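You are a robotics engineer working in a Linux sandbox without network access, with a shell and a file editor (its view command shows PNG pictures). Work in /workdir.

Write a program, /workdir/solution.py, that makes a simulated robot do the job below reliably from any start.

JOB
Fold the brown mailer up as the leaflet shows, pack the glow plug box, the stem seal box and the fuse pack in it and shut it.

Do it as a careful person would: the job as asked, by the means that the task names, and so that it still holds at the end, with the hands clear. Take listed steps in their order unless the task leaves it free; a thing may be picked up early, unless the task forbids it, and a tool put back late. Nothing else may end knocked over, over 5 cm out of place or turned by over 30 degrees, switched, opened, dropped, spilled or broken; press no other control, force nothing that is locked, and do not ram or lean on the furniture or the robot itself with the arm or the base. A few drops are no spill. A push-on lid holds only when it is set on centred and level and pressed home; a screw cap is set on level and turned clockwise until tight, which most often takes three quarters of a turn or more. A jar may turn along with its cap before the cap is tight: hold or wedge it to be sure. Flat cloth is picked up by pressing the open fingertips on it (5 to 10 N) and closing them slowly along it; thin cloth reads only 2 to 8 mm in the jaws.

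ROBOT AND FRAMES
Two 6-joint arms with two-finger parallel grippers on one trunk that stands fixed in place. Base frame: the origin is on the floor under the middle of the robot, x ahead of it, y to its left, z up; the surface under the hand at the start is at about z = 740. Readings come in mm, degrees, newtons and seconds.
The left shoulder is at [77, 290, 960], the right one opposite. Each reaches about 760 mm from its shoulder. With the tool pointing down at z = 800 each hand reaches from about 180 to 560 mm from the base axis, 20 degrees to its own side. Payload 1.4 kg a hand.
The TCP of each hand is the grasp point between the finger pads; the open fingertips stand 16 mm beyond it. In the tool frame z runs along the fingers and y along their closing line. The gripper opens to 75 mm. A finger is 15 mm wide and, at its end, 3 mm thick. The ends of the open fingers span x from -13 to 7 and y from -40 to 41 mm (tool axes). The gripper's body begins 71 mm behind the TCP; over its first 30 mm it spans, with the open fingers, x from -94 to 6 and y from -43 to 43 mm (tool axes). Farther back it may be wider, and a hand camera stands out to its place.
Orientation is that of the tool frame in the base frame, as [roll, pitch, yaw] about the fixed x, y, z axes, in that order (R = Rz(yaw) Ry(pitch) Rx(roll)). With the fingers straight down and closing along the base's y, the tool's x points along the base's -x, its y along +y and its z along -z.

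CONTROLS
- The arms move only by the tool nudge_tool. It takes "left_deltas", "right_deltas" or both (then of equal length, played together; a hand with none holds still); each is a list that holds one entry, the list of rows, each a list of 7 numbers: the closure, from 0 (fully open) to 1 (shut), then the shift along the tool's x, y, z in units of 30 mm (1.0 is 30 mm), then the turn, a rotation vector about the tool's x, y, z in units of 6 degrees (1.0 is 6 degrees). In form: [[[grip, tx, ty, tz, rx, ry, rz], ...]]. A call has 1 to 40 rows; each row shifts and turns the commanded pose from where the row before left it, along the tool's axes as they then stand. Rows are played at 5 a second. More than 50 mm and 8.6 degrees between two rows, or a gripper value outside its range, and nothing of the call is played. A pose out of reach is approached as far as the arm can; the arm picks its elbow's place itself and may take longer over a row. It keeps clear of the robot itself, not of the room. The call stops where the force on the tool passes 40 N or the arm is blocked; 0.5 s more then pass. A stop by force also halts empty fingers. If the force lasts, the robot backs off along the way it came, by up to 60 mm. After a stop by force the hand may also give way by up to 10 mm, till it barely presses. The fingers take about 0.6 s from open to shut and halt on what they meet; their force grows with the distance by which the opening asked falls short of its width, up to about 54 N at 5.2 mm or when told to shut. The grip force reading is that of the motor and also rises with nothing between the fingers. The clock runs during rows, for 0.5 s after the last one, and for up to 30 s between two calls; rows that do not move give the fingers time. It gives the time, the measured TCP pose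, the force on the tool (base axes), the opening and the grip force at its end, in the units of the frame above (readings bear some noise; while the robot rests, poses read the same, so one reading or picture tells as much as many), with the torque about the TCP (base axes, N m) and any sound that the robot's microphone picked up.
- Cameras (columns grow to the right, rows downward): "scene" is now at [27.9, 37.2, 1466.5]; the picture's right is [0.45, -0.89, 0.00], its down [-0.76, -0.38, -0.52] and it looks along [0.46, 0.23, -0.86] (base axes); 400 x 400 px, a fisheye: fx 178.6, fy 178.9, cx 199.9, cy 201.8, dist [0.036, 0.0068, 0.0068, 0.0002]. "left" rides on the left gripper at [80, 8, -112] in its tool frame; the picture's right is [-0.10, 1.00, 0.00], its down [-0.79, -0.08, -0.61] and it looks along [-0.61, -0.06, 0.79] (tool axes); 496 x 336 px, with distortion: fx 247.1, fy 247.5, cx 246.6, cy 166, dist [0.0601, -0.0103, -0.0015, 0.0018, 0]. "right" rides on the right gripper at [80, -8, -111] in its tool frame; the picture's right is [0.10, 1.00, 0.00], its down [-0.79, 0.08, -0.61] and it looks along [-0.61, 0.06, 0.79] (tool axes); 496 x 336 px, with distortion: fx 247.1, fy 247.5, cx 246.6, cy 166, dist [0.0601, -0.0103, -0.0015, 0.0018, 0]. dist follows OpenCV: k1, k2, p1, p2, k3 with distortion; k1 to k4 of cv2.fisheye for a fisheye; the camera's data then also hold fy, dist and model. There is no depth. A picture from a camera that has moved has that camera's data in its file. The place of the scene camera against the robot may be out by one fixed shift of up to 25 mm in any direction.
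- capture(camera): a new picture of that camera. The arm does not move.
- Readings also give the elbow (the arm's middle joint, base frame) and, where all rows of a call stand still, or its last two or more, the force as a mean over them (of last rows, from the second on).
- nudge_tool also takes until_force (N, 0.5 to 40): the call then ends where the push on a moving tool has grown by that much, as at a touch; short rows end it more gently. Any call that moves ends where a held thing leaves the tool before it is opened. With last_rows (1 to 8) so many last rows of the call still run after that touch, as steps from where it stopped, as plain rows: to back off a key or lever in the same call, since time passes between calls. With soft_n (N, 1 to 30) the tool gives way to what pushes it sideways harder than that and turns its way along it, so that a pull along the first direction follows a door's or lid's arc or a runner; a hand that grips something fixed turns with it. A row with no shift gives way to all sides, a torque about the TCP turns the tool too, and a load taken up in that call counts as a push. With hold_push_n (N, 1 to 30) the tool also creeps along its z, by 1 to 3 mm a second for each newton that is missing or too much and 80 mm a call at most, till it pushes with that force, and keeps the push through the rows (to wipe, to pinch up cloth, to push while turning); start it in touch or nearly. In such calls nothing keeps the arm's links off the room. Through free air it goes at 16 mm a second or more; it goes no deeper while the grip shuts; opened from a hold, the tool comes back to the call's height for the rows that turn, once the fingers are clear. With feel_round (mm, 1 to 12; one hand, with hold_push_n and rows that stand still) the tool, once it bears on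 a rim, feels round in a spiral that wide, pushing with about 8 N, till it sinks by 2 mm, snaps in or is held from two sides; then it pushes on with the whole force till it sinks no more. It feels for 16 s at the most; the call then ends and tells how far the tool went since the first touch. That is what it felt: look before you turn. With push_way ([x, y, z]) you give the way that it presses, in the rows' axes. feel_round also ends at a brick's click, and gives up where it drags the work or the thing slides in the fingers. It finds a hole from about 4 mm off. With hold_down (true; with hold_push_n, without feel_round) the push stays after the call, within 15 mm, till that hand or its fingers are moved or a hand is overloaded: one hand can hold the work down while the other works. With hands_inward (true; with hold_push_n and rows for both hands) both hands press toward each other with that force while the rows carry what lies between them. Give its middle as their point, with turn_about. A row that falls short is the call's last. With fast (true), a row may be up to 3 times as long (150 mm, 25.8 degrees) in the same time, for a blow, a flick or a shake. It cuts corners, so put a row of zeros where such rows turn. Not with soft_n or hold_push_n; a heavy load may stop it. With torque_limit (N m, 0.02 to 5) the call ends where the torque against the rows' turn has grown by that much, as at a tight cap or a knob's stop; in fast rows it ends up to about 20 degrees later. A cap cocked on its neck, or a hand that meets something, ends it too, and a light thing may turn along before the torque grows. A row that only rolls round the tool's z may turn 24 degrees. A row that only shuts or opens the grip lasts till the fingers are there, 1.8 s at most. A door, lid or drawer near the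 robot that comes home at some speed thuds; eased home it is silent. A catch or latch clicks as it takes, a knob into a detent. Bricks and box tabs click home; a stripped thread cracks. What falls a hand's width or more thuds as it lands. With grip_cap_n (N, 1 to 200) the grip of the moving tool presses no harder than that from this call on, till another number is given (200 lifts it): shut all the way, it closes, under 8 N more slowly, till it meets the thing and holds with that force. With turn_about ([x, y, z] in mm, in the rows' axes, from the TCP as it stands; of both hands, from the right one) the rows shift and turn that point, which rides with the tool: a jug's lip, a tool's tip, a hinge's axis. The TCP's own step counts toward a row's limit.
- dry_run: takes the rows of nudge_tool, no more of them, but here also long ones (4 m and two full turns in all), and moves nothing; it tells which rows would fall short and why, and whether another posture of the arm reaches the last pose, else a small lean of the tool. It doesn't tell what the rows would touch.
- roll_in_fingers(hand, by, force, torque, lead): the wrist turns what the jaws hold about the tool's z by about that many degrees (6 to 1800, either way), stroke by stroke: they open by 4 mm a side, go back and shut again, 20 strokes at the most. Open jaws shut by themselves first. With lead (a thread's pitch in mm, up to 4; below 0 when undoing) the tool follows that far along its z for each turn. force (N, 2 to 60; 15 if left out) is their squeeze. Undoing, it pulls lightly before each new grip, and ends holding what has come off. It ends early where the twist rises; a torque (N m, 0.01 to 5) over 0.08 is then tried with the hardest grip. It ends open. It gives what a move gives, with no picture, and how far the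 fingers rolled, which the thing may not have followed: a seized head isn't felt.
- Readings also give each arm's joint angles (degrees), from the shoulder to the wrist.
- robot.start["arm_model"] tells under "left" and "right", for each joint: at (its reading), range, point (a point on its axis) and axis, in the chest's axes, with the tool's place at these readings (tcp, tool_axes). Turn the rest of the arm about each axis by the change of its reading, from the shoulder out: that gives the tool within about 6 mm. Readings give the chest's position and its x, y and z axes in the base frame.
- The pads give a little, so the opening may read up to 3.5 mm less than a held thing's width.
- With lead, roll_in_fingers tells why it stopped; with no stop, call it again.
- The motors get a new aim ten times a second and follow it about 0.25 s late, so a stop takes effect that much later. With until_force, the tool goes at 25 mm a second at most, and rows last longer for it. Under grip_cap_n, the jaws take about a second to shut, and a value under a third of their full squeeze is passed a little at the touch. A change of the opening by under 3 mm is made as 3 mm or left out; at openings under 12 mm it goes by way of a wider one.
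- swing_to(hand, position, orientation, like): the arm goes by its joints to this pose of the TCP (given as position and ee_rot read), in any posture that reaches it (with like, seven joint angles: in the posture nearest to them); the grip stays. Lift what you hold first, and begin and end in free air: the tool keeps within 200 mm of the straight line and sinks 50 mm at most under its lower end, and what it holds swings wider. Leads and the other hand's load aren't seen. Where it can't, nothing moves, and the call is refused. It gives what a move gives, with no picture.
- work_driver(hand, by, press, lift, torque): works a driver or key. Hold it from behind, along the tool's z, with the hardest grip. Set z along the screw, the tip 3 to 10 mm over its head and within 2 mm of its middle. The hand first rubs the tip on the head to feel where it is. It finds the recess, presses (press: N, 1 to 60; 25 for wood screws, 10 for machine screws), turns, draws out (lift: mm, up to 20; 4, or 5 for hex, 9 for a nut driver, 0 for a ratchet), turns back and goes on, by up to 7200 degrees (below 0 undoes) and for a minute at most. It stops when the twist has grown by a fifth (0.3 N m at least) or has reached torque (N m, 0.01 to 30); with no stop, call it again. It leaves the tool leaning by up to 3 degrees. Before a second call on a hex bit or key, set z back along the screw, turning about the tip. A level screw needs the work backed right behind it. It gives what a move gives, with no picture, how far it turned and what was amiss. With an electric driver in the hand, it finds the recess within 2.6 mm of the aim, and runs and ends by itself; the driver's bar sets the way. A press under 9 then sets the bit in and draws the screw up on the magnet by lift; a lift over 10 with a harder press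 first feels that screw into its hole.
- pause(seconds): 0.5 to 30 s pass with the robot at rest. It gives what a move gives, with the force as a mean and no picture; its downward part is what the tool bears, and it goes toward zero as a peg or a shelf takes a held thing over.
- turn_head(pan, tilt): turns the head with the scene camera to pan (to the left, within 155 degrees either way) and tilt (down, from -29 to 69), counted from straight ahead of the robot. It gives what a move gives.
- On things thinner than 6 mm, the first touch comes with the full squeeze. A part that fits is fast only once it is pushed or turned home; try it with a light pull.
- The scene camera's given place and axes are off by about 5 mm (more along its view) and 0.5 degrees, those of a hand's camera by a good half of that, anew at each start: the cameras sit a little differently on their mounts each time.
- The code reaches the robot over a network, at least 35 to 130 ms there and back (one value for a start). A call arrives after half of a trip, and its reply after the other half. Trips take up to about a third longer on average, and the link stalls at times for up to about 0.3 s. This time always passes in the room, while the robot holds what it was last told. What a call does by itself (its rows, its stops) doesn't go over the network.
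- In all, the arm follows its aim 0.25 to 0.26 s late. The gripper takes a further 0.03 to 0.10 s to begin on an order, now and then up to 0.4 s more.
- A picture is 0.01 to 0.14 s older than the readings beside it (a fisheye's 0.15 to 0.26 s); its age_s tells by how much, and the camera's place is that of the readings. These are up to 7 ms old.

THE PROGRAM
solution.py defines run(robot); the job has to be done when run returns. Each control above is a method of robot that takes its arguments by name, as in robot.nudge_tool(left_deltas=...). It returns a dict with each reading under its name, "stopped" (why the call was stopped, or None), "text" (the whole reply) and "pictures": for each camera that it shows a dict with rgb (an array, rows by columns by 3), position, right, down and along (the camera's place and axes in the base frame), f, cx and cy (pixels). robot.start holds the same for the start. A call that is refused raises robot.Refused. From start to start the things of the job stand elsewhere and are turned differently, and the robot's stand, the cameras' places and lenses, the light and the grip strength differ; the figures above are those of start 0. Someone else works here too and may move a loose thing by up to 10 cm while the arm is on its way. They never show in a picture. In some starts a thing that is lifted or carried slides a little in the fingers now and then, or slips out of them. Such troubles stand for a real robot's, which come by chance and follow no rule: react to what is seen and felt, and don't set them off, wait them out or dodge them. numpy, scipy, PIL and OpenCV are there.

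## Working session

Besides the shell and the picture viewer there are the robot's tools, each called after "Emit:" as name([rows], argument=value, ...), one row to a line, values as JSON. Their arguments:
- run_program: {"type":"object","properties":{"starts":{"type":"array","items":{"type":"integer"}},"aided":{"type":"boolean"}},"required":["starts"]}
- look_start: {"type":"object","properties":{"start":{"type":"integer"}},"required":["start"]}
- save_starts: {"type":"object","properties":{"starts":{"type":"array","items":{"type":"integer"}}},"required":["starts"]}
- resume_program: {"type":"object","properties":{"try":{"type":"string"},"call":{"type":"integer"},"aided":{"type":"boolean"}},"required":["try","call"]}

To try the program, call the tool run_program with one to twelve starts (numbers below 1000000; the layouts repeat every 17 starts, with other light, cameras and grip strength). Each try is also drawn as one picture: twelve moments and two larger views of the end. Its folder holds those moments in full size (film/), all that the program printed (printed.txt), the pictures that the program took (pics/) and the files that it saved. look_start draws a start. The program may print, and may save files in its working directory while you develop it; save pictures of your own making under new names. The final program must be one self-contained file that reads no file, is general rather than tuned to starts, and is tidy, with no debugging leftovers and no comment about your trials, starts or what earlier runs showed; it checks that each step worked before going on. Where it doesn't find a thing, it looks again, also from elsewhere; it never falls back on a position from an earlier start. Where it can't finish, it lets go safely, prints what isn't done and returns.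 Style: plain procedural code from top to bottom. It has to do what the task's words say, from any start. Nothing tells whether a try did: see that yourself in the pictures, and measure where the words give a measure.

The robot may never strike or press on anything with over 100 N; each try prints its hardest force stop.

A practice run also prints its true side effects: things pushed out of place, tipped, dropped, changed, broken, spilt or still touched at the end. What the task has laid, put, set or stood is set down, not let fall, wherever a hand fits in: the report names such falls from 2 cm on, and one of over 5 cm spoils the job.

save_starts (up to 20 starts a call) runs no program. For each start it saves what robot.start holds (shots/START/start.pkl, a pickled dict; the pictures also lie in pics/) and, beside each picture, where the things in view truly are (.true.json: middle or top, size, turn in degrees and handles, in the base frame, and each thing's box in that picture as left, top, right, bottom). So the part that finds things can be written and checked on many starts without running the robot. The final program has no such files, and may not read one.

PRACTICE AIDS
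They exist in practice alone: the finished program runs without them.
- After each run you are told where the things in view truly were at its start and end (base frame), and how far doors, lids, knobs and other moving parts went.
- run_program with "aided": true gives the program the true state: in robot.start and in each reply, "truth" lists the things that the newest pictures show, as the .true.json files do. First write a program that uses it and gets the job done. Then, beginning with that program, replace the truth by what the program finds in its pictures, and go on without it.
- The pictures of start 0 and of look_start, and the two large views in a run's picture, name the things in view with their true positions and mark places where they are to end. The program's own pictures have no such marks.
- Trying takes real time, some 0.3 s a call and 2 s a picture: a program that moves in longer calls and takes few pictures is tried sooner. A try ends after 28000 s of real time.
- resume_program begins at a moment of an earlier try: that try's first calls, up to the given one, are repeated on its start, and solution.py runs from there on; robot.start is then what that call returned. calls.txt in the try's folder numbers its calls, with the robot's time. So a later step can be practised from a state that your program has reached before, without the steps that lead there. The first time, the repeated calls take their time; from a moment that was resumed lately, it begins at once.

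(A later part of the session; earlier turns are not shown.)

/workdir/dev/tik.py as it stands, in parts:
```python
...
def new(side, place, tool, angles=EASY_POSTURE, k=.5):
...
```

Emit:
run_program(starts=[510000,527003,544007,561009,578010,595011,612012,629005,646006,663004,680014,697001])

```text
start 510000: the program ran to its end; ended at 1210 s after 627 calls; force stops 0; side effects: none; picture: runs/077_start510000/film.png
truly, at the start (base frame, mm): brown mailer middle [425.0, 25.0, 741.0], turned -102.0 degrees; glow plug box middle [462.0, 378.0, 748.0], turned -87.0 degrees; brown mailer inside top [428.0, 24.0, 743.0], turned -102.0 degrees; stem seal box middle [365.0, -343.0, 748.0], turned 170.0 degrees; fuse pack middle [514.0, -360.0, 748.0], turned 35.0 degrees; brown mailer front wall middle [329.0, 45.0, 741.0], turned to 0.0 degrees (shut 90.0, open 0.0); brown mailer right front ear middle [304.0, -80.0, 741.0], turned to -0.0 degrees (shut 90.0, open 0.0); brown mailer right wall top middle [388.0, -151.0, 741.0], turned to 0.0 degrees (shut 90.0, open 0.0); brown mailer right inner wall middle [380.0, -190.0, 741.0], turned to 0.0 degrees (shut 90.0, open 0.0); brown mailer right outer wall middle [396.0, -112.0, 741.0], turned to 0.0 degrees (shut 90.0, open 0.0); brown mailer left front ear middle [356.0, 170.0, 741.0], turned to -0.0 degrees (shut 90.0, open 0.0); brown mailer left outer wall middle [453.0, 162.0, 741.0], turned to 0.0 degrees (shut 90.0, open 0.0); brown mailer left wall top middle [461.0, 201.0, 741.0], turned to 0.0 degrees (shut 90.0, open 0.0); brown mailer right back ear middle [493.0, -120.0, 741.0], turned to 0.0 degrees (shut 90.0, open 0.0); brown mailer back wall middle [521.0, 5.0, 741.0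], turned to -0.0 degrees (shut 90.0, open 0.0); brown mailer left inner wall middle [469.0, 239.0, 741.0], turned to 0.0 degrees (shut 90.0, open 0.0)
truly, at the end (base frame, mm): brown mailer middle [420.0, 15.0, 741.0], turned -90.0 degrees; glow plug box middle [423.0, 8.0, 768.0], turned 88.0 degrees; stem seal box middle [417.0, 41.0, 751.0], turned -180.0 degrees; fuse pack middle [416.0, -24.0, 751.0], turned 0.0 degrees; brown mailer left wall top middle [420.0, 115.0, 814.0], turned to 91.0 degrees (shut 90.0, open 0.0)
truly, parts that move: brown mailer front wall turns from 90 (shut) to 0 (open) degrees: 0 at the start, -0.6 to 124.5 on the way, 89.4 at the end; brown mailer right front ear turns from 90 (shut) to 0 (open) degrees: -0 at the start, -3.5 to 164.8 on the way, 89.5 at the end; brown mailer right wall top turns from 90 (shut) to 0 (open) degrees: 0 at the start, 0 to 99.6 on the way, 90.9 at the end; brown mailer right inner wall turns from 90 (shut) to 0 (open) degrees: 0 at the start, 0 to 111.5 on the way, 88.6 at the end; brown mailer right outer wall turns from 90 (shut) to 0 (open) degrees: 0 at the start, 0 to 90.4 on the way, 89.6 at the end; brown mailer left front ear turns from 90 (shut) to 0 (open) degrees: -0 at the start, -0 to 165 on the way, 89.5 at the end; brown mailer left outer wall turns from 90 (shut) to 0 (open) degrees: 0 at the start, -1.6 to 90.3 on the way, 89.6 at the end; brown mailer left wall top turns from 90 (shut) to 0 (open) degrees: 0 at the start, -0.1 to 99.6 on the way, 91 at the end
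The mailer is folded, packed and shut.

start 527003: the program ran to its end; ended at 1345 s after 710 calls; force stops 0; side effects: none; picture: runs/077_start527003/film.png
truly, at the start (base frame, mm): brown mailer middle [396.0, 10.0, 741.0], turned 49.0 degrees; glow plug box middle [449.0, 433.0, 748.0], turned -152.0 degrees; brown mailer inside top [393.0, 13.0, 743.0], turned 49.0 degrees; stem seal box middle [400.0, -398.0, 748.0], turned -130.0 degrees; fuse pack middle [609.0, -204.0, 748.0], turned -109.0 degrees; brown mailer right back ear middle [406.0, 170.0, 741.0], turned to 0.0 degrees (shut 90.0, open 0.0); brown mailer right lid wing middle [327.0, 228.0, 741.0], turned to 0.0 degrees (shut 90.0, open 0.0); brown mailer back wall middle [322.0, 74.0, 741.0], turned to -0.0 degrees (shut 90.0, open 0.0); brown mailer lid middle [249.0, 137.0, 741.0], turned to -0.0 degrees (shut 90.0, open 0.0); brown mailer left wall top middle [279.0, -126.0, 741.0], turned to 0.0 degrees (shut 90.0, open 0.0); brown mailer left inner wall middle [253.0, -156.0, 741.0], turned to 0.0 degrees (shut 90.0, open 0.0); brown mailer right outer wall middle [487.0, 116.0, 741.0], turned to -0.0 degrees (shut 90.0, open 0.0); brown mailer left outer wall middle [305.0, -96.0, 741.0], turned to 0.0 degrees (shut 90.0, open 0.0); brown mailer right wall top middle [513.0, 147.0, 741.0], turned to 0.0 degrees (shut 90.0, open 0.0); brown mailer left front ear middle [386.0, -149.0, 741.0], turned to -0.0 degrees (shut 90.0, open 0.0); brown mailer right inner wall middle [539.0, 176.0, 741.0], turned to 0.0 degrees (shut 90.0, open 0.0)
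truly, at the end (base frame, mm): brown mailer middle [421.0, 9.0, 741.0], turned -91.0 degrees; glow plug box middle [425.0, 6.0, 768.0], turned 88.0 degrees; stem seal box middle [419.0, 37.0, 751.0], turned 179.0 degrees; fuse pack middle [419.0, -25.0, 751.0], turned -179.0 degrees
truly, parts that move: brown mailer right back ear turns from 90 (shut) to 0 (open) degrees: 0 at the start, 0 to 172 on the way, 89.6 at the end; brown mailer right lid wing turns from 90 (shut) to 0 (open) degrees: 0 at the start, -0.8 to 172 on the way, 91.8 at the end; brown mailer back wall turns from 90 (shut) to 0 (open) degrees: -0 at the start, -0 to 134 on the way, 90.7 at the end; brown mailer lid turns from 90 (shut) to 0 (open) degrees: -0 at the start, -2.5 to 91.5 on the way, 91.5 at the end; brown mailer left wall top turns from 90 (shut) to 0 (open) degrees: 0 at the start, -0.1 to 99.6 on the way, 91.3 at the end; brown mailer left inner wall turns from 90 (shut) to 0 (open) degrees: 0 at the start, 0 to 112.5 on the way, 88.1 at the end; brown mailer right outer wall turns from 90 (shut) to 0 (open) degrees: -0 at the start, -0 to 90.4 on the way, 89.6 at the end; brown mailer left outer wall turns from 90 (shut) to 0 (open) degrees: 0 at the start, -1.5 to 90.3 on the way, 89.6 at the end
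The mailer is folded, packed and shut.

start 544007: the program ran to its end; ended at 1254 s after 664 calls; force stops 0; side effects: none; picture: runs/077_start544007/film.png
truly, at the start (base frame, mm): brown mailer middle [347.0, 171.0, 741.0], turned -99.0 degrees; glow plug box middle [288.0, 499.0, 748.0], turned -134.0 degrees; brown mailer inside top [351.0, 171.0, 743.0], turned -99.0 degrees; stem seal box middle [424.0, -156.0, 748.0], turned 95.0 degrees; fuse pack middle [237.0, -204.0, 748.0], turned -105.0 degrees; brown mailer right wall top middle [317.0, -6.0, 741.0], turned to 0.0 degrees (shut 90.0, open 0.0); brown mailer right inner wall middle [311.0, -45.0, 741.0], turned to 0.0 degrees (shut 90.0, open 0.0); brown mailer left front ear middle [273.0, 313.0, 741.0], turned to -0.0 degrees (shut 90.0, open 0.0); brown mailer left outer wall middle [370.0, 309.0, 741.0], turned to 0.0 degrees (shut 90.0, open 0.0); brown mailer right outer wall middle [324.0, 33.0, 741.0], turned to -0.0 degrees (shut 90.0, open 0.0); brown mailer left wall top middle [377.0, 349.0, 741.0], turned to 0.0 degrees (shut 90.0, open 0.0); brown mailer right front ear middle [231.0, 61.0, 741.0], turned to -0.0 degrees (shut 90.0, open 0.0); brown mailer left inner wall middle [383.0, 387.0, 741.0], turned to 0.0 degrees (shut 90.0, open 0.0); brown mailer front wall middle [251.0, 187.0, 741.0], turned to 0.0 degrees (shut 90.0, open 0.0); brown mailer left back ear middle [463.0, 281.0, 741.0], turned to 0.0 degrees (shut 90.0, open 0.0); brown mailer right back ear middle [421.0, 29.0, 741.0], turned to 0.0 degrees (shut 90.0, open 0.0)
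truly, at the end (base frame, mm): brown mailer middle [423.0, 13.0, 741.0], turned -91.0 degrees; glow plug box middle [426.0, 9.0, 768.0], turned 88.0 degrees; stem seal box middle [421.0, 39.0, 751.0], turned 0.0 degrees; fuse pack middle [423.0, -24.0, 751.0], turned 180.0 degrees; brown mailer left wall top middle [425.0, 113.0, 814.0], turned to 90.9 degrees (shut 90.0, open 0.0)
truly, parts that move: brown mailer right wall top turns from 90 (shut) to 0 (open) degrees: 0 at the start, -0.1 to 99.2 on the way, 90.9 at the end; brown mailer right inner wall turns from 90 (shut) to 0 (open) degrees: 0 at the start, 0 to 111.7 on the way, 88.5 at the end; brown mailer left front ear turns from 90 (shut) to 0 (open) degrees: -0 at the start, -0 to 165 on the way, 89.5 at the end; brown mailer left outer wall turns from 90 (shut) to 0 (open) degrees: 0 at the start, -1 to 90.3 on the way, 89.6 at the end; brown mailer right outer wall turns from 90 (shut) to 0 (open) degrees: -0 at the start, -0 to 90.4 on the way, 89.6 at the end; brown mailer left wall top turns from 90 (shut) to 0 (open) degrees: 0 at the start, -0.1 to 99.6 on the way, 90.9 at the end; brown mailer right front ear turns from 90 (shut) to 0 (open) degrees: -0 at the start, -3.6 to 165.1 on the way, 89.5 at the end; brown mailer left inner wall turns from 90 (shut) to 0 (open) degrees: 0 at the start, 0 to 112.3 on the way, 88.5 at the end
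The mailer is folded, packed and shut.

start 561009: the program ran to its end; ended at 1375 s after 730 calls; force stops 0; side effects: none; picture: runs/077_start561009/film.png
truly, at the start (base frame, mm): brown mailer middle [471.0, -20.0, 741.0], turned 29.0 degrees; glow plug box middle [562.0, 383.0, 748.0], turned 3.0 degrees; brown mailer inside top [469.0, -17.0, 743.0], turned 29.0 degrees; stem seal box middle [360.0, -342.0, 748.0], turned -126.0 degrees; fuse pack middle [682.0, -259.0, 748.0], turned 10.0 degrees; brown mailer left lid wing middle [273.0, 93.0, 741.0], turned to 0.0 degrees (shut 90.0, open 0.0); brown mailer left front ear middle [405.0, -166.0, 741.0], turned to -0.0 degrees (shut 90.0, open 0.0); brown mailer lid middle [378.0, 150.0, 741.0], turned to -0.0 degrees (shut 90.0, open 0.0); brown mailer left back ear middle [313.0, 3.0, 741.0], turned to 0.0 degrees (shut 90.0, open 0.0); brown mailer left inner wall middle [279.0, -125.0, 741.0], turned to 0.0 degrees (shut 90.0, open 0.0); brown mailer left wall top middle [313.0, -106.0, 741.0], turned to 0.0 degrees (shut 90.0, open 0.0); brown mailer back wall middle [424.0, 66.0, 741.0], turned to -0.0 degrees (shut 90.0, open 0.0); brown mailer left outer wall middle [348.0, -87.0, 741.0], turned to -0.0 degrees (shut 90.0, open 0.0); brown mailer tuck flap middle [333.0, 232.0, 741.0], turned to -0.0 degrees (shut 90.0, open 0.0); brown mailer right lid wing middle [482.0, 208.0, 741.0], turned to 0.0 degrees (shut 90.0, open 0.0); brown mailer front wall middle [518.0, -106.0, 741.0], turned to 0.0 degrees (shut 90.0, open 0.0)
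truly, at the end (base frame, mm): brown mailer middle [426.0, 11.0, 741.0], turned -93.0 degrees; glow plug box middle [431.0, 3.0, 768.0], turned -94.0 degrees; stem seal box middle [428.0, 35.0, 751.0], turned 177.0 degrees; fuse pack middle [423.0, -30.0, 751.0], turned -3.0 degrees
truly, parts that move: brown mailer left lid wing turns from 90 (shut) to 0 (open) degrees: 0 at the start, -4.6 to 172 on the way, 92 at the end; brown mailer left front ear turns from 90 (shut) to 0 (open) degrees: -0 at the start, -0 to 165.4 on the way, 89.5 at the end; brown mailer lid turns from 90 (shut) to 0 (open) degrees: -0 at the start, -2.5 to 91.5 on the way, 91.5 at the end; brown mailer left back ear turns from 90 (shut) to 0 (open) degrees: 0 at the start, -1 to 167.9 on the way, 89.6 at the end; brown mailer left inner wall turns from 90 (shut) to 0 (open) degrees: 0 at the start, 0 to 112 on the way, 88.3 at the end; brown mailer left wall top turns from 90 (shut) to 0 (open) degrees: 0 at the start, -0.1 to 99.6 on the way, 91.2 at the end; brown mailer back wall turns from 90 (shut) to 0 (open) degrees: -0 at the start, -0 to 134.1 on the way, 90.7 at the end; brown mailer left outer wall turns from 90 (shut) to 0 (open) degrees: -0 at the start, -1.6 to 90.3 on the way, 89.6 at the end
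The mailer is folded, packed and shut.

start 578010: the program ran to its end; ended at 1084 s after 587 calls; force stops 0; side effects: none; picture: runs/077_start578010/film.png
truly, at the start (base frame, mm): brown mailer middle [370.0, -74.0, 741.0], turned 48.0 degrees; glow plug box middle [315.0, 425.0, 748.0], turned 154.0 degrees; brown mailer inside top [367.0, -71.0, 743.0], turned 48.0 degrees; stem seal box middle [257.0, -389.0, 748.0], turned 24.0 degrees; fuse pack middle [392.0, -339.0, 748.0], turned -46.0 degrees; brown mailer left front ear middle [356.0, -234.0, 741.0], turned to -0.0 degrees (shut 90.0, open 0.0); brown mailer left wall top middle [249.0, -208.0, 741.0], turned to 0.0 degrees (shut 90.0, open 0.0); brown mailer left outer wall middle [276.0, -178.0, 741.0], turned to 0.0 degrees (shut 90.0, open 0.0); brown mailer left inner wall middle [223.0, -237.0, 741.0], turned to 0.0 degrees (shut 90.0, open 0.0); brown mailer lid middle [226.0, 56.0, 741.0], turned to -0.0 degrees (shut 90.0, open 0.0); brown mailer back wall middle [297.0, -8.0, 741.0], turned to -0.0 degrees (shut 90.0, open 0.0); brown mailer right lid wing middle [306.0, 145.0, 741.0], turned to 0.0 degrees (shut 90.0, open 0.0); brown mailer right back ear middle [384.0, 85.0, 741.0], turned to 0.0 degrees (shut 90.0, open 0.0); brown mailer tuck flap middle [157.0, 119.0, 741.0], turned to -0.0 degrees (shut 90.0, open 0.0); brown mailer front wall middle [442.0, -140.0, 741.0], turned to 0.0 degrees (shut 90.0, open 0.0); brown mailer left back ear middle [213.0, -104.0, 741.0], turned to 0.0 degrees (shut 90.0, open 0.0)
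truly, at the end (base frame, mm): brown mailer middle [416.0, 12.0, 741.0], turned -93.0 degrees; glow plug box middle [315.0, 425.0, 748.0], turned 154.0 degrees; brown mailer inside top [420.0, 12.0, 743.0], turned -93.0 degrees; stem seal box middle [291.0, -422.0, 748.0], turned 76.0 degrees; fuse pack middle [466.0, -464.0, 748.0], turned -3.0 degrees; brown mailer right front ear middle [377.0, -86.0, 777.0], turned to 89.5 degrees (shut 90.0, open 0.0); brown mailer right outer wall middle [410.0, -92.0, 778.0], turned to 89.6 degrees (shut 90.0, open 0.0); brown mailer right wall top middle [411.0, -88.0, 815.0], turned to 89.1 degrees (shut 90.0, open 0.0); brown mailer right inner wall middle [411.0, -84.0, 779.0], turned to 90.4 degrees (shut 90.0, open 0.0); brown mailer right back ear middle [445.0, -90.0, 777.0], turned to 89.5 degrees (shut 90.0, open 0.0); brown mailer right lid wing middle [473.0, -111.0, 875.0], turned to -0.1 degrees (shut 90.0, open 0.0); brown mailer left wall top middle [422.0, 112.0, 815.0], turned to 88.9 degrees (shut 90.0, open 0.0); brown mailer left front ear middle [388.0, 114.0, 777.0], turned to 89.5 degrees (shut 90.0, open 0.0)
truly, parts that move: brown mailer left front ear turns from 90 (shut) to 0 (open) degrees: -0 at the start, -0 to 165.2 on the way, 89.5 at the end; brown mailer left wall top turns from 90 (shut) to 0 (open) degrees: 0 at the start, -0.1 to 99.7 on the way, 88.9 at the end; brown mailer left outer wall turns from 90 (shut) to 0 (open) degrees: 0 at the start, -1.3 to 90.3 on the way, 89.6 at the end; brown mailer left inner wall turns from 90 (shut) to 0 (open) degrees: 0 at the start, 0 to 111.6 on the way, 90.6 at the end; brown mailer lid turns from 90 (shut) to 0 (open) degrees: -0 at the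 start, -3.4 to 0.2 on the way, -0.1 at the end; brown mailer back wall turns from 90 (shut) to 0 (open) degrees: -0 at the start, -0 to 132.8 on the way, 89.4 at the end; brown mailer right lid wing turns from 90 (shut) to 0 (open) degrees: 0 at the start, -0.1 to 0.1 on the way, -0.1 at the end; brown mailer right back ear turns from 90 (shut) to 0 (open) degrees: 0 at the start, 0 to 172 on the way, 89.5 at the end
Stopped: a hand cannot reach far enough. Not done: pack the cartons, fold the flaps of the lid, shut the lid.

start 595011: the program ran to its end; ended at 1311 s after 707 calls; force stops 0; side effects: none; picture: runs/077_start595011/film.png
truly, at the start (base frame, mm): brown mailer middle [442.0, -40.0, 741.0], turned -110.0 degrees; glow plug box middle [430.0, 303.0, 748.0], turned 161.0 degrees; brown mailer inside top [445.0, -42.0, 743.0], turned -110.0 degrees; stem seal box middle [295.0, -435.0, 748.0], turned 1.0 degrees; fuse pack middle [420.0, -378.0, 748.0], turned 25.0 degrees; brown mailer right inner wall middle [365.0, -246.0, 741.0], turned to 0.0 degrees (shut 90.0, open 0.0); brown mailer right wall top middle [379.0, -209.0, 741.0], turned to 0.0 degrees (shut 90.0, open 0.0); brown mailer right outer wall middle [393.0, -172.0, 741.0], turned to 0.0 degrees (shut 90.0, open 0.0); brown mailer right front ear middle [306.0, -126.0, 741.0], turned to -0.0 degrees (shut 90.0, open 0.0); brown mailer right back ear middle [488.0, -194.0, 741.0], turned to 0.0 degrees (shut 90.0, open 0.0); brown mailer front wall middle [350.0, -6.0, 741.0], turned to 0.0 degrees (shut 90.0, open 0.0); brown mailer back wall middle [534.0, -75.0, 741.0], turned to -0.0 degrees (shut 90.0, open 0.0); brown mailer right lid wing middle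 [582.0, -220.0, 741.0], turned to 0.0 degrees (shut 90.0, open 0.0); brown mailer left front ear middle [396.0, 113.0, 741.0], turned to -0.0 degrees (shut 90.0, open 0.0); brown mailer lid middle [624.0, -108.0, 741.0], turned to -0.0 degrees (shut 90.0, open 0.0); brown mailer left inner wall middle [518.0, 165.0, 741.0], turned to 0.0 degrees (shut 90.0, open 0.0)
truly, at the end (base frame, mm): brown mailer middle [420.0, 11.0, 741.0], turned -92.0 degrees; glow plug box middle [423.0, 6.0, 768.0], turned 87.0 degrees; stem seal box middle [413.0, 35.0, 751.0], turned 0.0 degrees; fuse pack middle [416.0, -28.0, 751.0], turned 0.0 degrees; brown mailer left wall top middle [423.0, 111.0, 814.0], turned to 92.0 degrees (shut 90.0, open 0.0)
truly, parts that move: brown mailer right inner wall turns from 90 (shut) to 0 (open) degrees: 0 at the start, 0 to 111.8 on the way, 89.6 at the end; brown mailer right wall top turns from 90 (shut) to 0 (open) degrees: 0 at the start, -0.1 to 99.4 on the way, 89.8 at the end; brown mailer right outer wall turns from 90 (shut) to 0 (open) degrees: 0 at the start, -3.9 to 90.4 on the way, 89.6 at the end; brown mailer right front ear turns from 90 (shut) to 0 (open) degrees: -0 at the start, -3.9 to 166.2 on the way, 89.6 at the end; brown mailer right back ear turns from 90 (shut) to 0 (open) degrees: 0 at the start, 0 to 172 on the way, 89.5 at the end; brown mailer front wall turns from 90 (shut) to 0 (open) degrees: 0 at the start, -0.4 to 124 on the way, 89.4 at the end; brown mailer back wall turns from 90 (shut) to 0 (open) degrees: -0 at the start, -0 to 132.3 on the way, 90.7 at the end; brown mailer right lid wing turns from 90 (shut) to 0 (open) degrees: 0 at the start, -0.8 to 172 on the way, 91.9 at the end
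The mailer is folded, packed and shut.

start 612012: the program ran to its end; ended at 1511 s after 801 calls; force stops 0; side effects: none; picture: runs/077_start612012/film.png
truly, at the start (base frame, mm): brown mailer middle [419.0, 242.0, 741.0], turned -123.0 degrees; glow plug box middle [305.0, 460.0, 748.0], turned -52.0 degrees; brown mailer inside top [422.0, 240.0, 743.0], turned -123.0 degrees; stem seal box middle [427.0, -347.0, 748.0], turned 145.0 degrees; fuse pack middle [437.0, -41.0, 748.0], turned 5.0 degrees; brown mailer front wall middle [337.0, 296.0, 741.0], turned to 0.0 degrees (shut 90.0, open 0.0); brown mailer right front ear middle [268.0, 188.0, 741.0], turned to -0.0 degrees (shut 90.0, open 0.0); brown mailer right outer wall middle [343.0, 125.0, 741.0], turned to 0.0 degrees (shut 90.0, open 0.0); brown mailer right wall top middle [321.0, 92.0, 741.0], turned to 0.0 degrees (shut 90.0, open 0.0); brown mailer right inner wall middle [299.0, 59.0, 741.0], turned to 0.0 degrees (shut 90.0, open 0.0); brown mailer left front ear middle [408.0, 402.0, 741.0], turned to -0.0 degrees (shut 90.0, open 0.0); brown mailer back wall middle [501.0, 189.0, 741.0], turned to -0.0 degrees (shut 90.0, open 0.0); brown mailer right back ear middle [430.0, 83.0, 741.0], turned to 0.0 degrees (shut 90.0, open 0.0); brown mailer left outer wall middle [495.0, 360.0, 741.0], turned to 0.0 degrees (shut 90.0, open 0.0); brown mailer left wall top middle [517.0, 393.0, 741.0], turned to 0.0 degrees (shut 90.0, open 0.0); brown mailer left back ear middle [570.0, 296.0, 741.0], turned to 0.0 degrees (shut 90.0, open 0.0)
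truly, at the end (base frame, mm): brown mailer middle [409.0, 13.0, 741.0], turned -92.0 degrees; glow plug box middle [409.0, 4.0, 768.0], turned -94.0 degrees; stem seal box middle [407.0, 38.0, 751.0], turned 178.0 degrees; fuse pack middle [407.0, -23.0, 751.0], turned -2.0 degrees; brown mailer left wall top middle [412.0, 113.0, 815.0], turned to 89.6 degrees (shut 90.0, open 0.0)
truly, parts that move: brown mailer front wall turns from 90 (shut) to 0 (open) degrees: 0 at the start, -0.2 to 125.1 on the way, 89.3 at the end; brown mailer right front ear turns from 90 (shut) to 0 (open) degrees: -0 at the start, -4.4 to 165.6 on the way, 89.6 at the end; brown mailer right outer wall turns from 90 (shut) to 0 (open) degrees: 0 at the start, 0 to 90.4 on the way, 89.6 at the end; brown mailer right wall top turns from 90 (shut) to 0 (open) degrees: 0 at the start, -0.1 to 90.5 on the way, 89.2 at the end; brown mailer right inner wall turns from 90 (shut) to 0 (open) degrees: 0 at the start, 0 to 119.8 on the way, 90.2 at the end; brown mailer left front ear turns from 90 (shut) to 0 (open) degrees: -0 at the start, -0 to 160.5 on the way, 89.5 at the end; brown mailer back wall turns from 90 (shut) to 0 (open) degrees: -0 at the start, -0 to 135 on the way, 90.7 at the end; brown mailer right back ear turns from 90 (shut) to 0 (open) degrees: 0 at the start, 0 to 171.8 on the way, 89.5 at the end
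The mailer is folded, packed and shut.

start 629005: the program ran to its end; ended at 1316 s after 717 calls; force stops 0; side effects: none; picture: runs/077_start629005/film.png
truly, at the start (base frame, mm): brown mailer middle [423.0, -172.0, 741.0], turned -32.0 degrees; glow plug box middle [373.0, 376.0, 748.0], turned 1.0 degrees; brown mailer inside top [425.0, -168.0, 743.0], turned -32.0 degrees; stem seal box middle [334.0, -398.0, 748.0], turned 159.0 degrees; fuse pack middle [448.0, -514.0, 748.0], turned 59.0 degrees; brown mailer left back ear middle [366.0, -22.0, 741.0], turned to 0.0 degrees (shut 90.0, open 0.0); brown mailer left inner wall middle [237.0, -56.0, 741.0], turned to 0.0 degrees (shut 90.0, open 0.0); brown mailer left wall top middle [270.0, -77.0, 741.0], turned to 0.0 degrees (shut 90.0, open 0.0); brown mailer left outer wall middle [304.0, -98.0, 741.0], turned to 0.0 degrees (shut 90.0, open 0.0); brown mailer left lid wing middle [424.0, 57.0, 741.0], turned to 0.0 degrees (shut 90.0, open 0.0); brown mailer front wall middle [372.0, -255.0, 741.0], turned to 0.0 degrees (shut 90.0, open 0.0); brown mailer left front ear middle [264.0, -186.0, 741.0], turned to -0.0 degrees (shut 90.0, open 0.0); brown mailer right front ear middle [481.0, -321.0, 741.0], turned to -0.0 degrees (shut 90.0, open 0.0); brown mailer back wall middle [475.0, -88.0, 741.0], turned to -0.0 degrees (shut 90.0, open 0.0); brown mailer lid middle [526.0, -6.0, 741.0], turned to -0.0 degrees (shut 90.0, open 0.0); brown mailer tuck flap middle [575.0, 73.0, 741.0], turned to -0.0 degrees (shut 90.0, open 0.0)
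truly, at the end (base frame, mm): brown mailer middle [418.0, 10.0, 741.0], turned -92.0 degrees; glow plug box middle [422.0, 3.0, 768.0], turned -94.0 degrees; stem seal box middle [415.0, 35.0, 751.0], turned 178.0 degrees; fuse pack middle [416.0, -28.0, 751.0], turned -1.0 degrees
truly, parts that move: brown mailer left back ear turns from 90 (shut) to 0 (open) degrees: 0 at the start, -0.3 to 162.6 on the way, 89.5 at the end; brown mailer left inner wall turns from 90 (shut) to 0 (open) degrees: 0 at the start, 0 to 111.2 on the way, 88 at the end; brown mailer left wall top turns from 90 (shut) to 0 (open) degrees: 0 at the start, -0.1 to 99.7 on the way, 91.4 at the end; brown mailer left outer wall turns from 90 (shut) to 0 (open) degrees: 0 at the start, -1.1 to 90.3 on the way, 89.6 at the end; brown mailer left lid wing turns from 90 (shut) to 0 (open) degrees: 0 at the start, -3.4 to 172 on the way, 92.2 at the end; brown mailer front wall turns from 90 (shut) to 0 (open) degrees: 0 at the start, -0.1 to 124.8 on the way, 89.4 at the end; brown mailer left front ear turns from 90 (shut) to 0 (open) degrees: -0 at the start, -0 to 165.9 on the way, 89.5 at the end; brown mailer right front ear turns from 90 (shut) to 0 (open) degrees: -0 at the start, -3.8 to 165.9 on the way, 89.5 at the end
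The mailer is folded, packed and shut.

start 646006: the program ran to its end; ended at 1270 s after 656 calls; force stops 0; side effects: none; picture: runs/077_start646006/film.png
truly, at the start (base frame, mm): brown mailer middle [364.0, -122.0, 741.0], turned -83.0 degrees; glow plug box middle [528.0, 219.0, 748.0], turned 97.0 degrees; brown mailer inside top [368.0, -121.0, 743.0], turned -83.0 degrees; stem seal box middle [613.0, -378.0, 748.0], turned 62.0 degrees; fuse pack middle [425.0, -463.0, 748.0], turned 177.0 degrees; brown mailer left front ear middle [252.0, -7.0, 741.0], turned to -0.0 degrees (shut 90.0, open 0.0); brown mailer left outer wall middle [347.0, 17.0, 741.0], turned to 0.0 degrees (shut 90.0, open 0.0); brown mailer left wall top middle [342.0, 57.0, 741.0], turned to 0.0 degrees (shut 90.0, open 0.0); brown mailer left inner wall middle [337.0, 96.0, 741.0], turned to 0.0 degrees (shut 90.0, open 0.0); brown mailer front wall middle [267.0, -134.0, 741.0], turned to 0.0 degrees (shut 90.0, open 0.0); brown mailer left back ear middle [444.0, 17.0, 741.0], turned to 0.0 degrees (shut 90.0, open 0.0); brown mailer right front ear middle [283.0, -260.0, 741.0], turned to 0.0 degrees (shut 90.0, open 0.0); brown mailer right outer wall middle [381.0, -261.0, 741.0], turned to 0.0 degrees (shut 90.0, open 0.0); brown mailer right wall top middle [386.0, -300.0, 741.0], turned to 0.0 degrees (shut 90.0, open 0.0); brown mailer back wall middle [461.0, -110.0, 741.0], turned to -0.0 degrees (shut 90.0, open 0.0); brown mailer right inner wall middle [390.0, -339.0, 741.0], turned to 0.0 degrees (shut 90.0, open 0.0)
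truly, at the end (base frame, mm): brown mailer middle [420.0, 13.0, 741.0], turned -93.0 degrees; glow plug box middle [421.0, 2.0, 768.0], turned 85.0 degrees; stem seal box middle [418.0, 38.0, 751.0], turned -2.0 degrees; fuse pack middle [416.0, -26.0, 751.0], turned 177.0 degrees; brown mailer left wall top middle [424.0, 113.0, 815.0], turned to 89.0 degrees (shut 90.0, open 0.0)
truly, parts that move: brown mailer left front ear turns from 90 (shut) to 0 (open) degrees: -0 at the start, -0 to 165.4 on the way, 89.5 at the end; brown mailer left outer wall turns from 90 (shut) to 0 (open) degrees: 0 at the start, -0.8 to 90.3 on the way, 89.6 at the end; brown mailer left wall top turns from 90 (shut) to 0 (open) degrees: 0 at the start, -0.2 to 99.7 on the way, 89 at the end; brown mailer left inner wall turns from 90 (shut) to 0 (open) degrees: 0 at the start, 0 to 111.2 on the way, 90.4 at the end; brown mailer front wall turns from 90 (shut) to 0 (open) degrees: 0 at the start, -0.3 to 122.8 on the way, 89.4 at the end; brown mailer left back ear turns from 90 (shut) to 0 (open) degrees: 0 at the start, -0.7 to 165.6 on the way, 89.6 at the end; brown mailer right front ear turns from 90 (shut) to 0 (open) degrees: 0 at the start, -3.8 to 165 on the way, 89.5 at the end; brown mailer right outer wall turns from 90 (shut) to 0 (open) degrees: 0 at the start, 0 to 90.4 on the way, 89.6 at the end
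The mailer is folded, packed and shut.

start 663004: the program ran to its end; ended at 1408 s after 717 calls; force stops 0; side effects: none; picture: runs/077_start663004/film.png
truly, at the start (base frame, mm): brown mailer middle [512.0, -132.0, 741.0], turned 34.0 degrees; glow plug box middle [556.0, 367.0, 748.0], turned -16.0 degrees; brown mailer inside top [510.0, -128.0, 743.0], turned 34.0 degrees; stem seal box middle [446.0, -417.0, 748.0], turned 22.0 degrees; fuse pack middle [646.0, -327.0, 748.0], turned -59.0 degrees; brown mailer left lid wing middle [304.0, -37.0, 741.0], turned to 0.0 degrees (shut 90.0, open 0.0); brown mailer tuck flap middle [351.0, 106.0, 741.0], turned to -0.0 degrees (shut 90.0, open 0.0); brown mailer lid middle [403.0, 30.0, 741.0], turned to -0.0 degrees (shut 90.0, open 0.0); brown mailer left back ear middle [352.0, -123.0, 741.0], turned to 0.0 degrees (shut 90.0, open 0.0); brown mailer back wall middle [457.0, -50.0, 741.0], turned to -0.0 degrees (shut 90.0, open 0.0); brown mailer right lid wing middle [502.0, 97.0, 741.0], turned to 0.0 degrees (shut 90.0, open 0.0); brown mailer left outer wall middle [396.0, -210.0, 741.0], turned to -0.0 degrees (shut 90.0, open 0.0); brown mailer left wall top middle [363.0, -232.0, 741.0], turned to 0.0 degrees (shut 90.0, open 0.0); brown mailer right back ear middle [564.0, 20.0, 741.0], turned to 0.0 degrees (shut 90.0, open 0.0); brown mailer left inner wall middle [331.0, -254.0, 741.0], turned to 0.0 degrees (shut 90.0, open 0.0); brown mailer left front ear middle [461.0, -283.0, 741.0], turned to -0.0 degrees (shut 90.0, open 0.0)
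truly, at the end (base frame, mm): brown mailer middle [425.0, 12.0, 741.0], turned -90.0 degrees; glow plug box middle [429.0, 5.0, 768.0], turned -92.0 degrees; stem seal box middle [422.0, 38.0, 751.0], turned 0.0 degrees; brown mailer left wall top middle [425.0, 112.0, 815.0], turned to 89.1 degrees (shut 90.0, open 0.0)
truly, parts that move: brown mailer left lid wing turns from 90 (shut) to 0 (open) degrees: 0 at the start, -6.2 to 172 on the way, 92 at the end; brown mailer tuck flap turns from 90 (shut) to 0 (open) degrees: -0 at the start, -0 to 112.8 on the way, 88.1 at the end; brown mailer lid turns from 90 (shut) to 0 (open) degrees: -0 at the start, -3.9 to 91.5 on the way, 91.5 at the end; brown mailer left back ear turns from 90 (shut) to 0 (open) degrees: 0 at the start, -0.5 to 163.7 on the way, 89.6 at the end; brown mailer back wall turns from 90 (shut) to 0 (open) degrees: -0 at the start, -0 to 132.7 on the way, 90.7 at the end; brown mailer right lid wing turns from 90 (shut) to 0 (open) degrees: 0 at the start, -1 to 172 on the way, 91.8 at the end; brown mailer left outer wall turns from 90 (shut) to 0 (open) degrees: -0 at the start, -0.9 to 90.3 on the way, 89.6 at the end; brown mailer left wall top turns from 90 (shut) to 0 (open) degrees: 0 at the start, -0.1 to 99.6 on the way, 89.1 at the end
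The mailer is folded, packed and shut.

start 680014: the program ran to its end; ended at 1297 s after 701 calls; force stops 0; side effects: none; picture: runs/077_start680014/film.png
truly, at the start (base frame, mm): brown mailer middle [352.0, 90.0, 741.0], turned -130.0 degrees; glow plug box middle [408.0, 364.0, 748.0], turned -72.0 degrees; brown mailer inside top [355.0, 88.0, 743.0], turned -130.0 degrees; stem seal box middle [298.0, -200.0, 748.0], turned 104.0 degrees; fuse pack middle [433.0, -377.0, 748.0], turned 91.0 degrees; brown mailer front wall middle [277.0, 153.0, 741.0], turned to 0.0 degrees (shut 90.0, open 0.0); brown mailer right back ear middle [344.0, -70.0, 741.0], turned to 0.0 degrees (shut 90.0, open 0.0); brown mailer right wall top middle [236.0, -48.0, 741.0], turned to 0.0 degrees (shut 90.0, open 0.0); brown mailer right inner wall middle [211.0, -78.0, 741.0], turned to 0.0 degrees (shut 90.0, open 0.0); brown mailer right lid wing middle [424.0, -126.0, 741.0], turned to 0.0 degrees (shut 90.0, open 0.0); brown mailer right outer wall middle [262.0, -17.0, 741.0], turned to 0.0 degrees (shut 90.0, open 0.0); brown mailer left front ear middle [359.0, 250.0, 741.0], turned to -0.0 degrees (shut 90.0, open 0.0); brown mailer right front ear middle [196.0, 54.0, 741.0], turned to -0.0 degrees (shut 90.0, open 0.0); brown mailer left outer wall middle [442.0, 198.0, 741.0], turned to 0.0 degrees (shut 90.0, open 0.0); brown mailer back wall middle [427.0, 27.0, 741.0], turned to -0.0 degrees (shut 90.0, open 0.0); brown mailer left wall top middle [467.0, 228.0, 741.0], turned to 0.0 degrees (shut 90.0, open 0.0)
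truly, at the end (base frame, mm): brown mailer middle [421.0, 4.0, 741.0], turned -91.0 degrees; glow plug box middle [421.0, -1.0, 768.0], turned -92.0 degrees; stem seal box middle [419.0, 33.0, 751.0], turned -1.0 degrees; fuse pack middle [418.0, -30.0, 751.0], turned 179.0 degrees
truly, parts that move: brown mailer front wall turns from 90 (shut) to 0 (open) degrees: 0 at the start, -0.4 to 125.6 on the way, 89.4 at the end; brown mailer right back ear turns from 90 (shut) to 0 (open) degrees: 0 at the start, 0 to 172 on the way, 89.5 at the end; brown mailer right wall top turns from 90 (shut) to 0 (open) degrees: 0 at the start, -0.1 to 98.6 on the way, 89.8 at the end; brown mailer right inner wall turns from 90 (shut) to 0 (open) degrees: 0 at the start, 0 to 112.7 on the way, 89.7 at the end; brown mailer right lid wing turns from 90 (shut) to 0 (open) degrees: 0 at the start, -0.9 to 172 on the way, 93.2 at the end; brown mailer right outer wall turns from 90 (shut) to 0 (open) degrees: 0 at the start, -3.8 to 90.4 on the way, 89.6 at the end; brown mailer left front ear turns from 90 (shut) to 0 (open) degrees: -0 at the start, -0 to 165.5 on the way, 89.6 at the end; brown mailer right front ear turns from 90 (shut) to 0 (open) degrees: -0 at the start, -3.9 to 164.6 on the way, 89.6 at the end
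The mailer is folded, packed and shut.

start 697001: the program ran to its end; ended at 1303 s after 702 calls; force stops 0; side effects: none; picture: runs/077_start697001/film.png
truly, at the start (base frame, mm): brown mailer middle [351.0, 146.0, 741.0], turned -94.0 degrees; glow plug box middle [550.0, 468.0, 748.0], turned 105.0 degrees; brown mailer inside top [355.0, 146.0, 743.0], turned -94.0 degrees; stem seal box middle [529.0, -115.0, 748.0], turned 175.0 degrees; fuse pack middle [372.0, -223.0, 748.0], turned -124.0 degrees; brown mailer right inner wall middle [335.0, -72.0, 741.0], turned to 0.0 degrees (shut 90.0, open 0.0); brown mailer right wall top middle [338.0, -33.0, 741.0], turned to 0.0 degrees (shut 90.0, open 0.0); brown mailer right outer wall middle [341.0, 6.0, 741.0], turned to -0.0 degrees (shut 90.0, open 0.0); brown mailer right front ear middle [246.0, 26.0, 741.0], turned to -0.0 degrees (shut 90.0, open 0.0); brown mailer right back ear middle [439.0, 12.0, 741.0], turned to 0.0 degrees (shut 90.0, open 0.0); brown mailer front wall middle [254.0, 153.0, 741.0], turned to 0.0 degrees (shut 90.0, open 0.0); brown mailer left front ear middle [264.0, 280.0, 741.0], turned to -0.0 degrees (shut 90.0, open 0.0); brown mailer right lid wing middle [537.0, 13.0, 741.0], turned to 0.0 degrees (shut 90.0, open 0.0); brown mailer left outer wall middle [362.0, 286.0, 741.0], turned to 0.0 degrees (shut 90.0, open 0.0); brown mailer back wall middle [449.0, 139.0, 741.0], turned to -0.0 degrees (shut 90.0, open 0.0); brown mailer left wall top middle [365.0, 325.0, 741.0], turned to 0.0 degrees (shut 90.0, open 0.0)
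truly, at the end (base frame, mm): brown mailer middle [421.0, 13.0, 741.0], turned -92.0 degrees; glow plug box middle [424.0, 7.0, 768.0], turned -93.0 degrees; stem seal box middle [423.0, 37.0, 751.0], turned 178.0 degrees; fuse pack middle [419.0, -24.0, 751.0], turned 178.0 degrees; brown mailer left wall top middle [424.0, 113.0, 815.0], turned to 90.1 degrees (shut 90.0, open 0.0)
truly, parts that move: brown mailer right inner wall turns from 90 (shut) to 0 (open) degrees: 0 at the start, 0 to 111.6 on the way, 87.9 at the end; brown mailer right wall top turns from 90 (shut) to 0 (open) degrees: 0 at the start, -0.1 to 99.6 on the way, 91.6 at the end; brown mailer right outer wall turns from 90 (shut) to 0 (open) degrees: -0 at the start, -4.1 to 90.3 on the way, 89.6 at the end; brown mailer right front ear turns from 90 (shut) to 0 (open) degrees: -0 at the start, -3.7 to 163.8 on the way, 89.5 at the end; brown mailer right back ear turns from 90 (shut) to 0 (open) degrees: 0 at the start, 0 to 172 on the way, 89.6 at the end; brown mailer front wall turns from 90 (shut) to 0 (open) degrees: 0 at the start, -0.1 to 124.2 on the way, 89.4 at the end; brown mailer left front ear turns from 90 (shut) to 0 (open) degrees: -0 at the start, -0 to 165.2 on the way, 89.5 at the end; brown mailer right lid wing turns from 90 (shut) to 0 (open) degrees: 0 at the start, -1.4 to 172 on the way, 91.4 at the end
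The mailer is folded, packed and shut.
```

```bash
cd /workdir; ls runs/077_start578010 runs/077_start578010/pics | head -30; ls runs/077_start578010/pics | tail -12; tail -70 runs/077_start578010/calls.txt | cut -c1-200
```

```text
runs/077_start578010:
calls.txt
film
film.png
pics
printed.txt
solution.py

runs/077_start578010/pics:
000_left.json
000_left.png
000_right.json
000_right.png
000_scene.json
000_scene.png
003_scene.json
003_scene.png
004_scene.json
004_scene.png
006_left.json
006_left.png
009_left.json
009_left.png
011_left.json
011_left.png
014_left.json
014_left.png
016_left.json
016_left.png
018_left.json
497_scene.json
497_scene.png
507_left.json
507_left.png
556_scene.json
556_scene.png
557_scene.json
557_scene.png
558_scene.json
558_scene.png
561_right.json
561_right.png
518 1014.8 s nudge_tool
519 1015.8 s nudge_tool
520 1016.8 s nudge_tool
521 1017.8 s nudge_tool
522 1018.8 s nudge_tool
523 1019.7 s nudge_tool
524 1020.7 s nudge_tool
525 1021.7 s nudge_tool
526 1022.7 s nudge_tool
527 1023.7 s nudge_tool
528 1024.7 s nudge_tool
529 1025.8 s nudge_tool
530 1028.6 s nudge_tool
531 1029.8 s nudge_tool
532 1031.0 s nudge_tool
533 1033.4 s nudge_tool
534 1034.2 s nudge_tool
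535 1035.2 s nudge_tool
536 1036.0 s nudge_tool
537 1036.8 s nudge_tool
538 1037.6 s nudge_tool
539 1038.4 s nudge_tool
540 1039.2 s nudge_tool
541 1040.0 s nudge_tool
542 1040.8 s nudge_tool
543 1041.6 s nudge_tool
544 1042.4 s nudge_tool
545 1043.2 s nudge_tool
546 1044.6 s nudge_tool
547 1046.0 s nudge_tool
548 1047.8 s nudge_tool
549 1048.8 s nudge_tool
550 1049.8 s nudge_tool
551 1050.7 s nudge_tool
552 1051.7 s nudge_tool
553 1052.7 s nudge_tool
554 1053.7 s nudge_tool
555 1054.7 s nudge_tool
556 1055.7 s nudge_tool
557 1056.6 s nudge_tool
558 1057.6 s nudge_tool
559 1058.6 s nudge_tool
560 1059.6 s nudge_tool
561 1060.6 s nudge_tool
562 1061.6 s nudge_tool
563 1062.6 s nudge_tool
564 1063.5 s nudge_tool
565 1064.5 s nudge_tool
566 1065.5 s nudge_tool
567 1066.5 s nudge_tool
568 1067.5 s nudge_tool
569 1068.5 s nudge_tool
570 1069.5 s nudge_tool
571 1070.4 s nudge_tool
572 1071.4 s nudge_tool
573 1072.4 s nudge_tool
574 1074.0 s nudge_tool
575 1074.8 s nudge_tool
576 1075.6 s nudge_tool
577 1076.4 s nudge_tool
578 1077.2 s nudge_tool
579 1078.0 s nudge_tool
580 1078.9 s nudge_tool
581 1079.7 s nudge_tool
582 1080.5 s nudge_tool
583 1081.2 s nudge_tool
584 1082.0 s nudge_tool
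585 1082.8 s nudge_tool
586 1083.6 s nudge_tool
587 1084.4 s nudge_tool
```

View /workdir/runs/077_start578010/film.png

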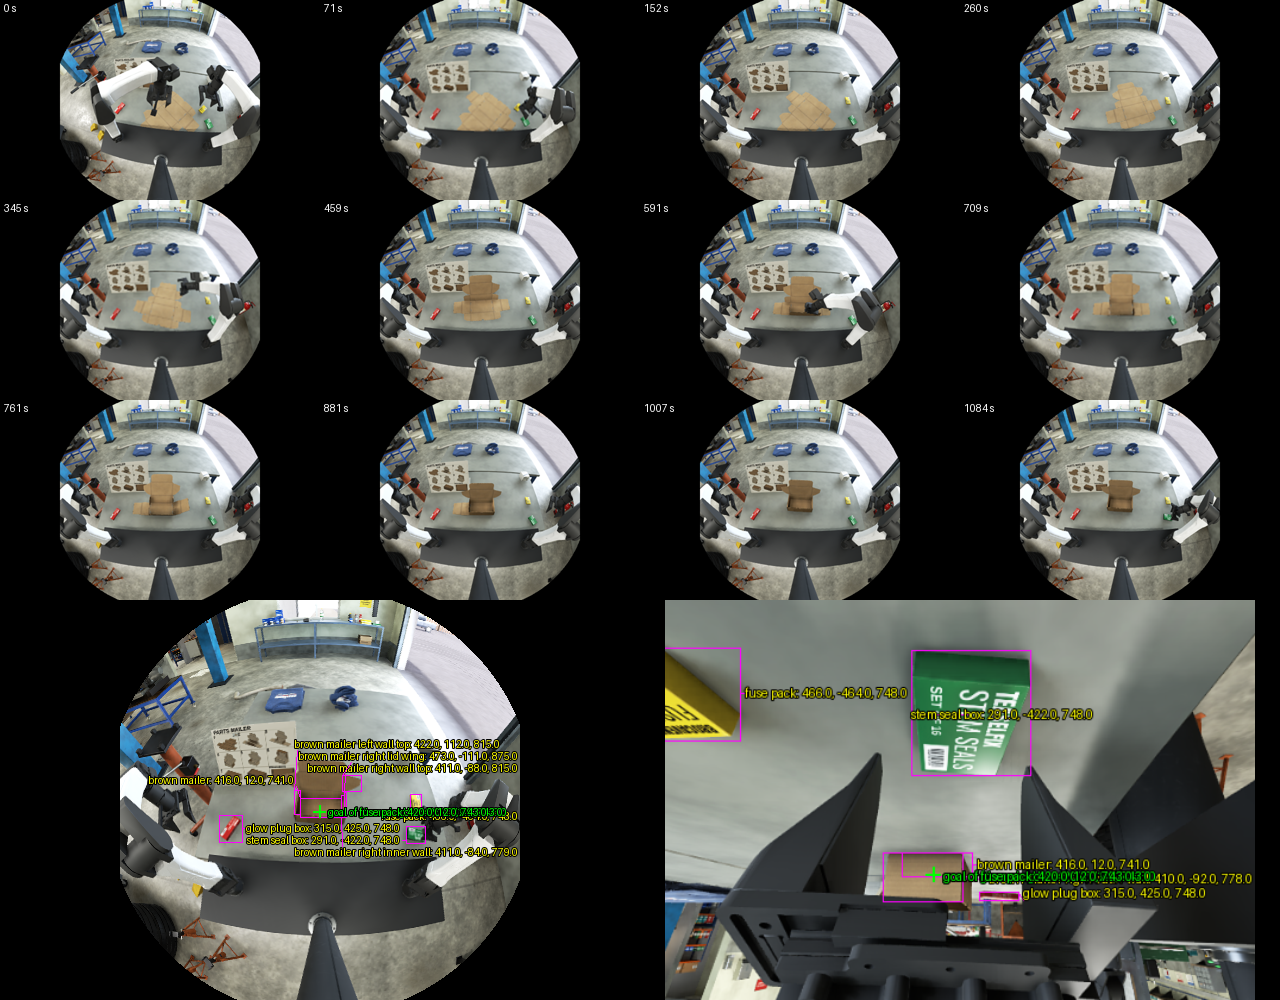

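```bash
cd /workdir && python3 - <<'E'
from PIL import Image
import glob,os
fs=sorted(glob.glob('runs/077_start578010/pics/*_scene.png'));print([os.path.basename(f)[:3] for f in fs])
sel=[fs[1],fs[4],fs[6],fs[8],fs[-8],fs[-4],fs[-3],fs[-1]]
W=Image.new('RGB',(1600,1000))
for i,f in enumerate(sel):
    W.paste(Image.open(f).crop((250,150,390,290)).resize((400,400),Image.LANCZOS).crop((0,50,400,380)),(i%4*400,i//4*330))
W.paste(Image.open('runs/077_start578010/pics/561_right.png'),(0,662));W.save('tmp/f.png');print(sel)
E
sed -n 490,520p runs/077_start578010/calls.txt
```

```text
['000', '003', '004', '047', '048', '049', '050', '051', '079', '080', '081', '082', '132', '133', '134', '135', '147', '158', '169', '180', '191', '202', '213', '224', '234', '235', '273', '294', '296', '311', '321', '348', '353', '363', '378', '383', '393', '408', '413', '430', '435', '492', '497', '556', '557', '558']
['runs/077_start578010/pics/003_scene.png', 'runs/077_start578010/pics/048_scene.png', 'runs/077_start578010/pics/050_scene.png', 'runs/077_start578010/pics/079_scene.png', 'runs/077_start578010/pics/413_scene.png', 'runs/077_start578010/pics/497_scene.png', 'runs/077_start578010/pics/556_scene.png', 'runs/077_start578010/pics/558_scene.png']
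490 969.6 s nudge_tool
491 970.8 s nudge_tool
492 972.6 s nudge_tool
493 974.0 s nudge_tool
494 974.9 s nudge_tool
495 975.9 s nudge_tool
496 977.9 s nudge_tool
497 980.1 s nudge_tool
498 981.7 s nudge_tool
499 983.1 s nudge_tool
500 984.8 s nudge_tool
501 989.6 s nudge_tool
502 990.6 s nudge_tool
503 991.6 s nudge_tool
504 993.3 s nudge_tool
505 996.0 s nudge_tool
506 997.8 s nudge_tool
507 999.2 s nudge_tool
508 1001.0 s nudge_tool
509 1002.5 s nudge_tool
510 1004.2 s nudge_tool
511 1007.0 s nudge_tool
512 1007.1 s capture
513 1007.4 s capture
514 1007.6 s capture
515 1010.7 s nudge_tool
516 1012.5 s nudge_tool
517 1012.6 s capture
518 1014.8 s nudge_tool
519 1015.8 s nudge_tool
520 1016.8 s nudge_tool
```

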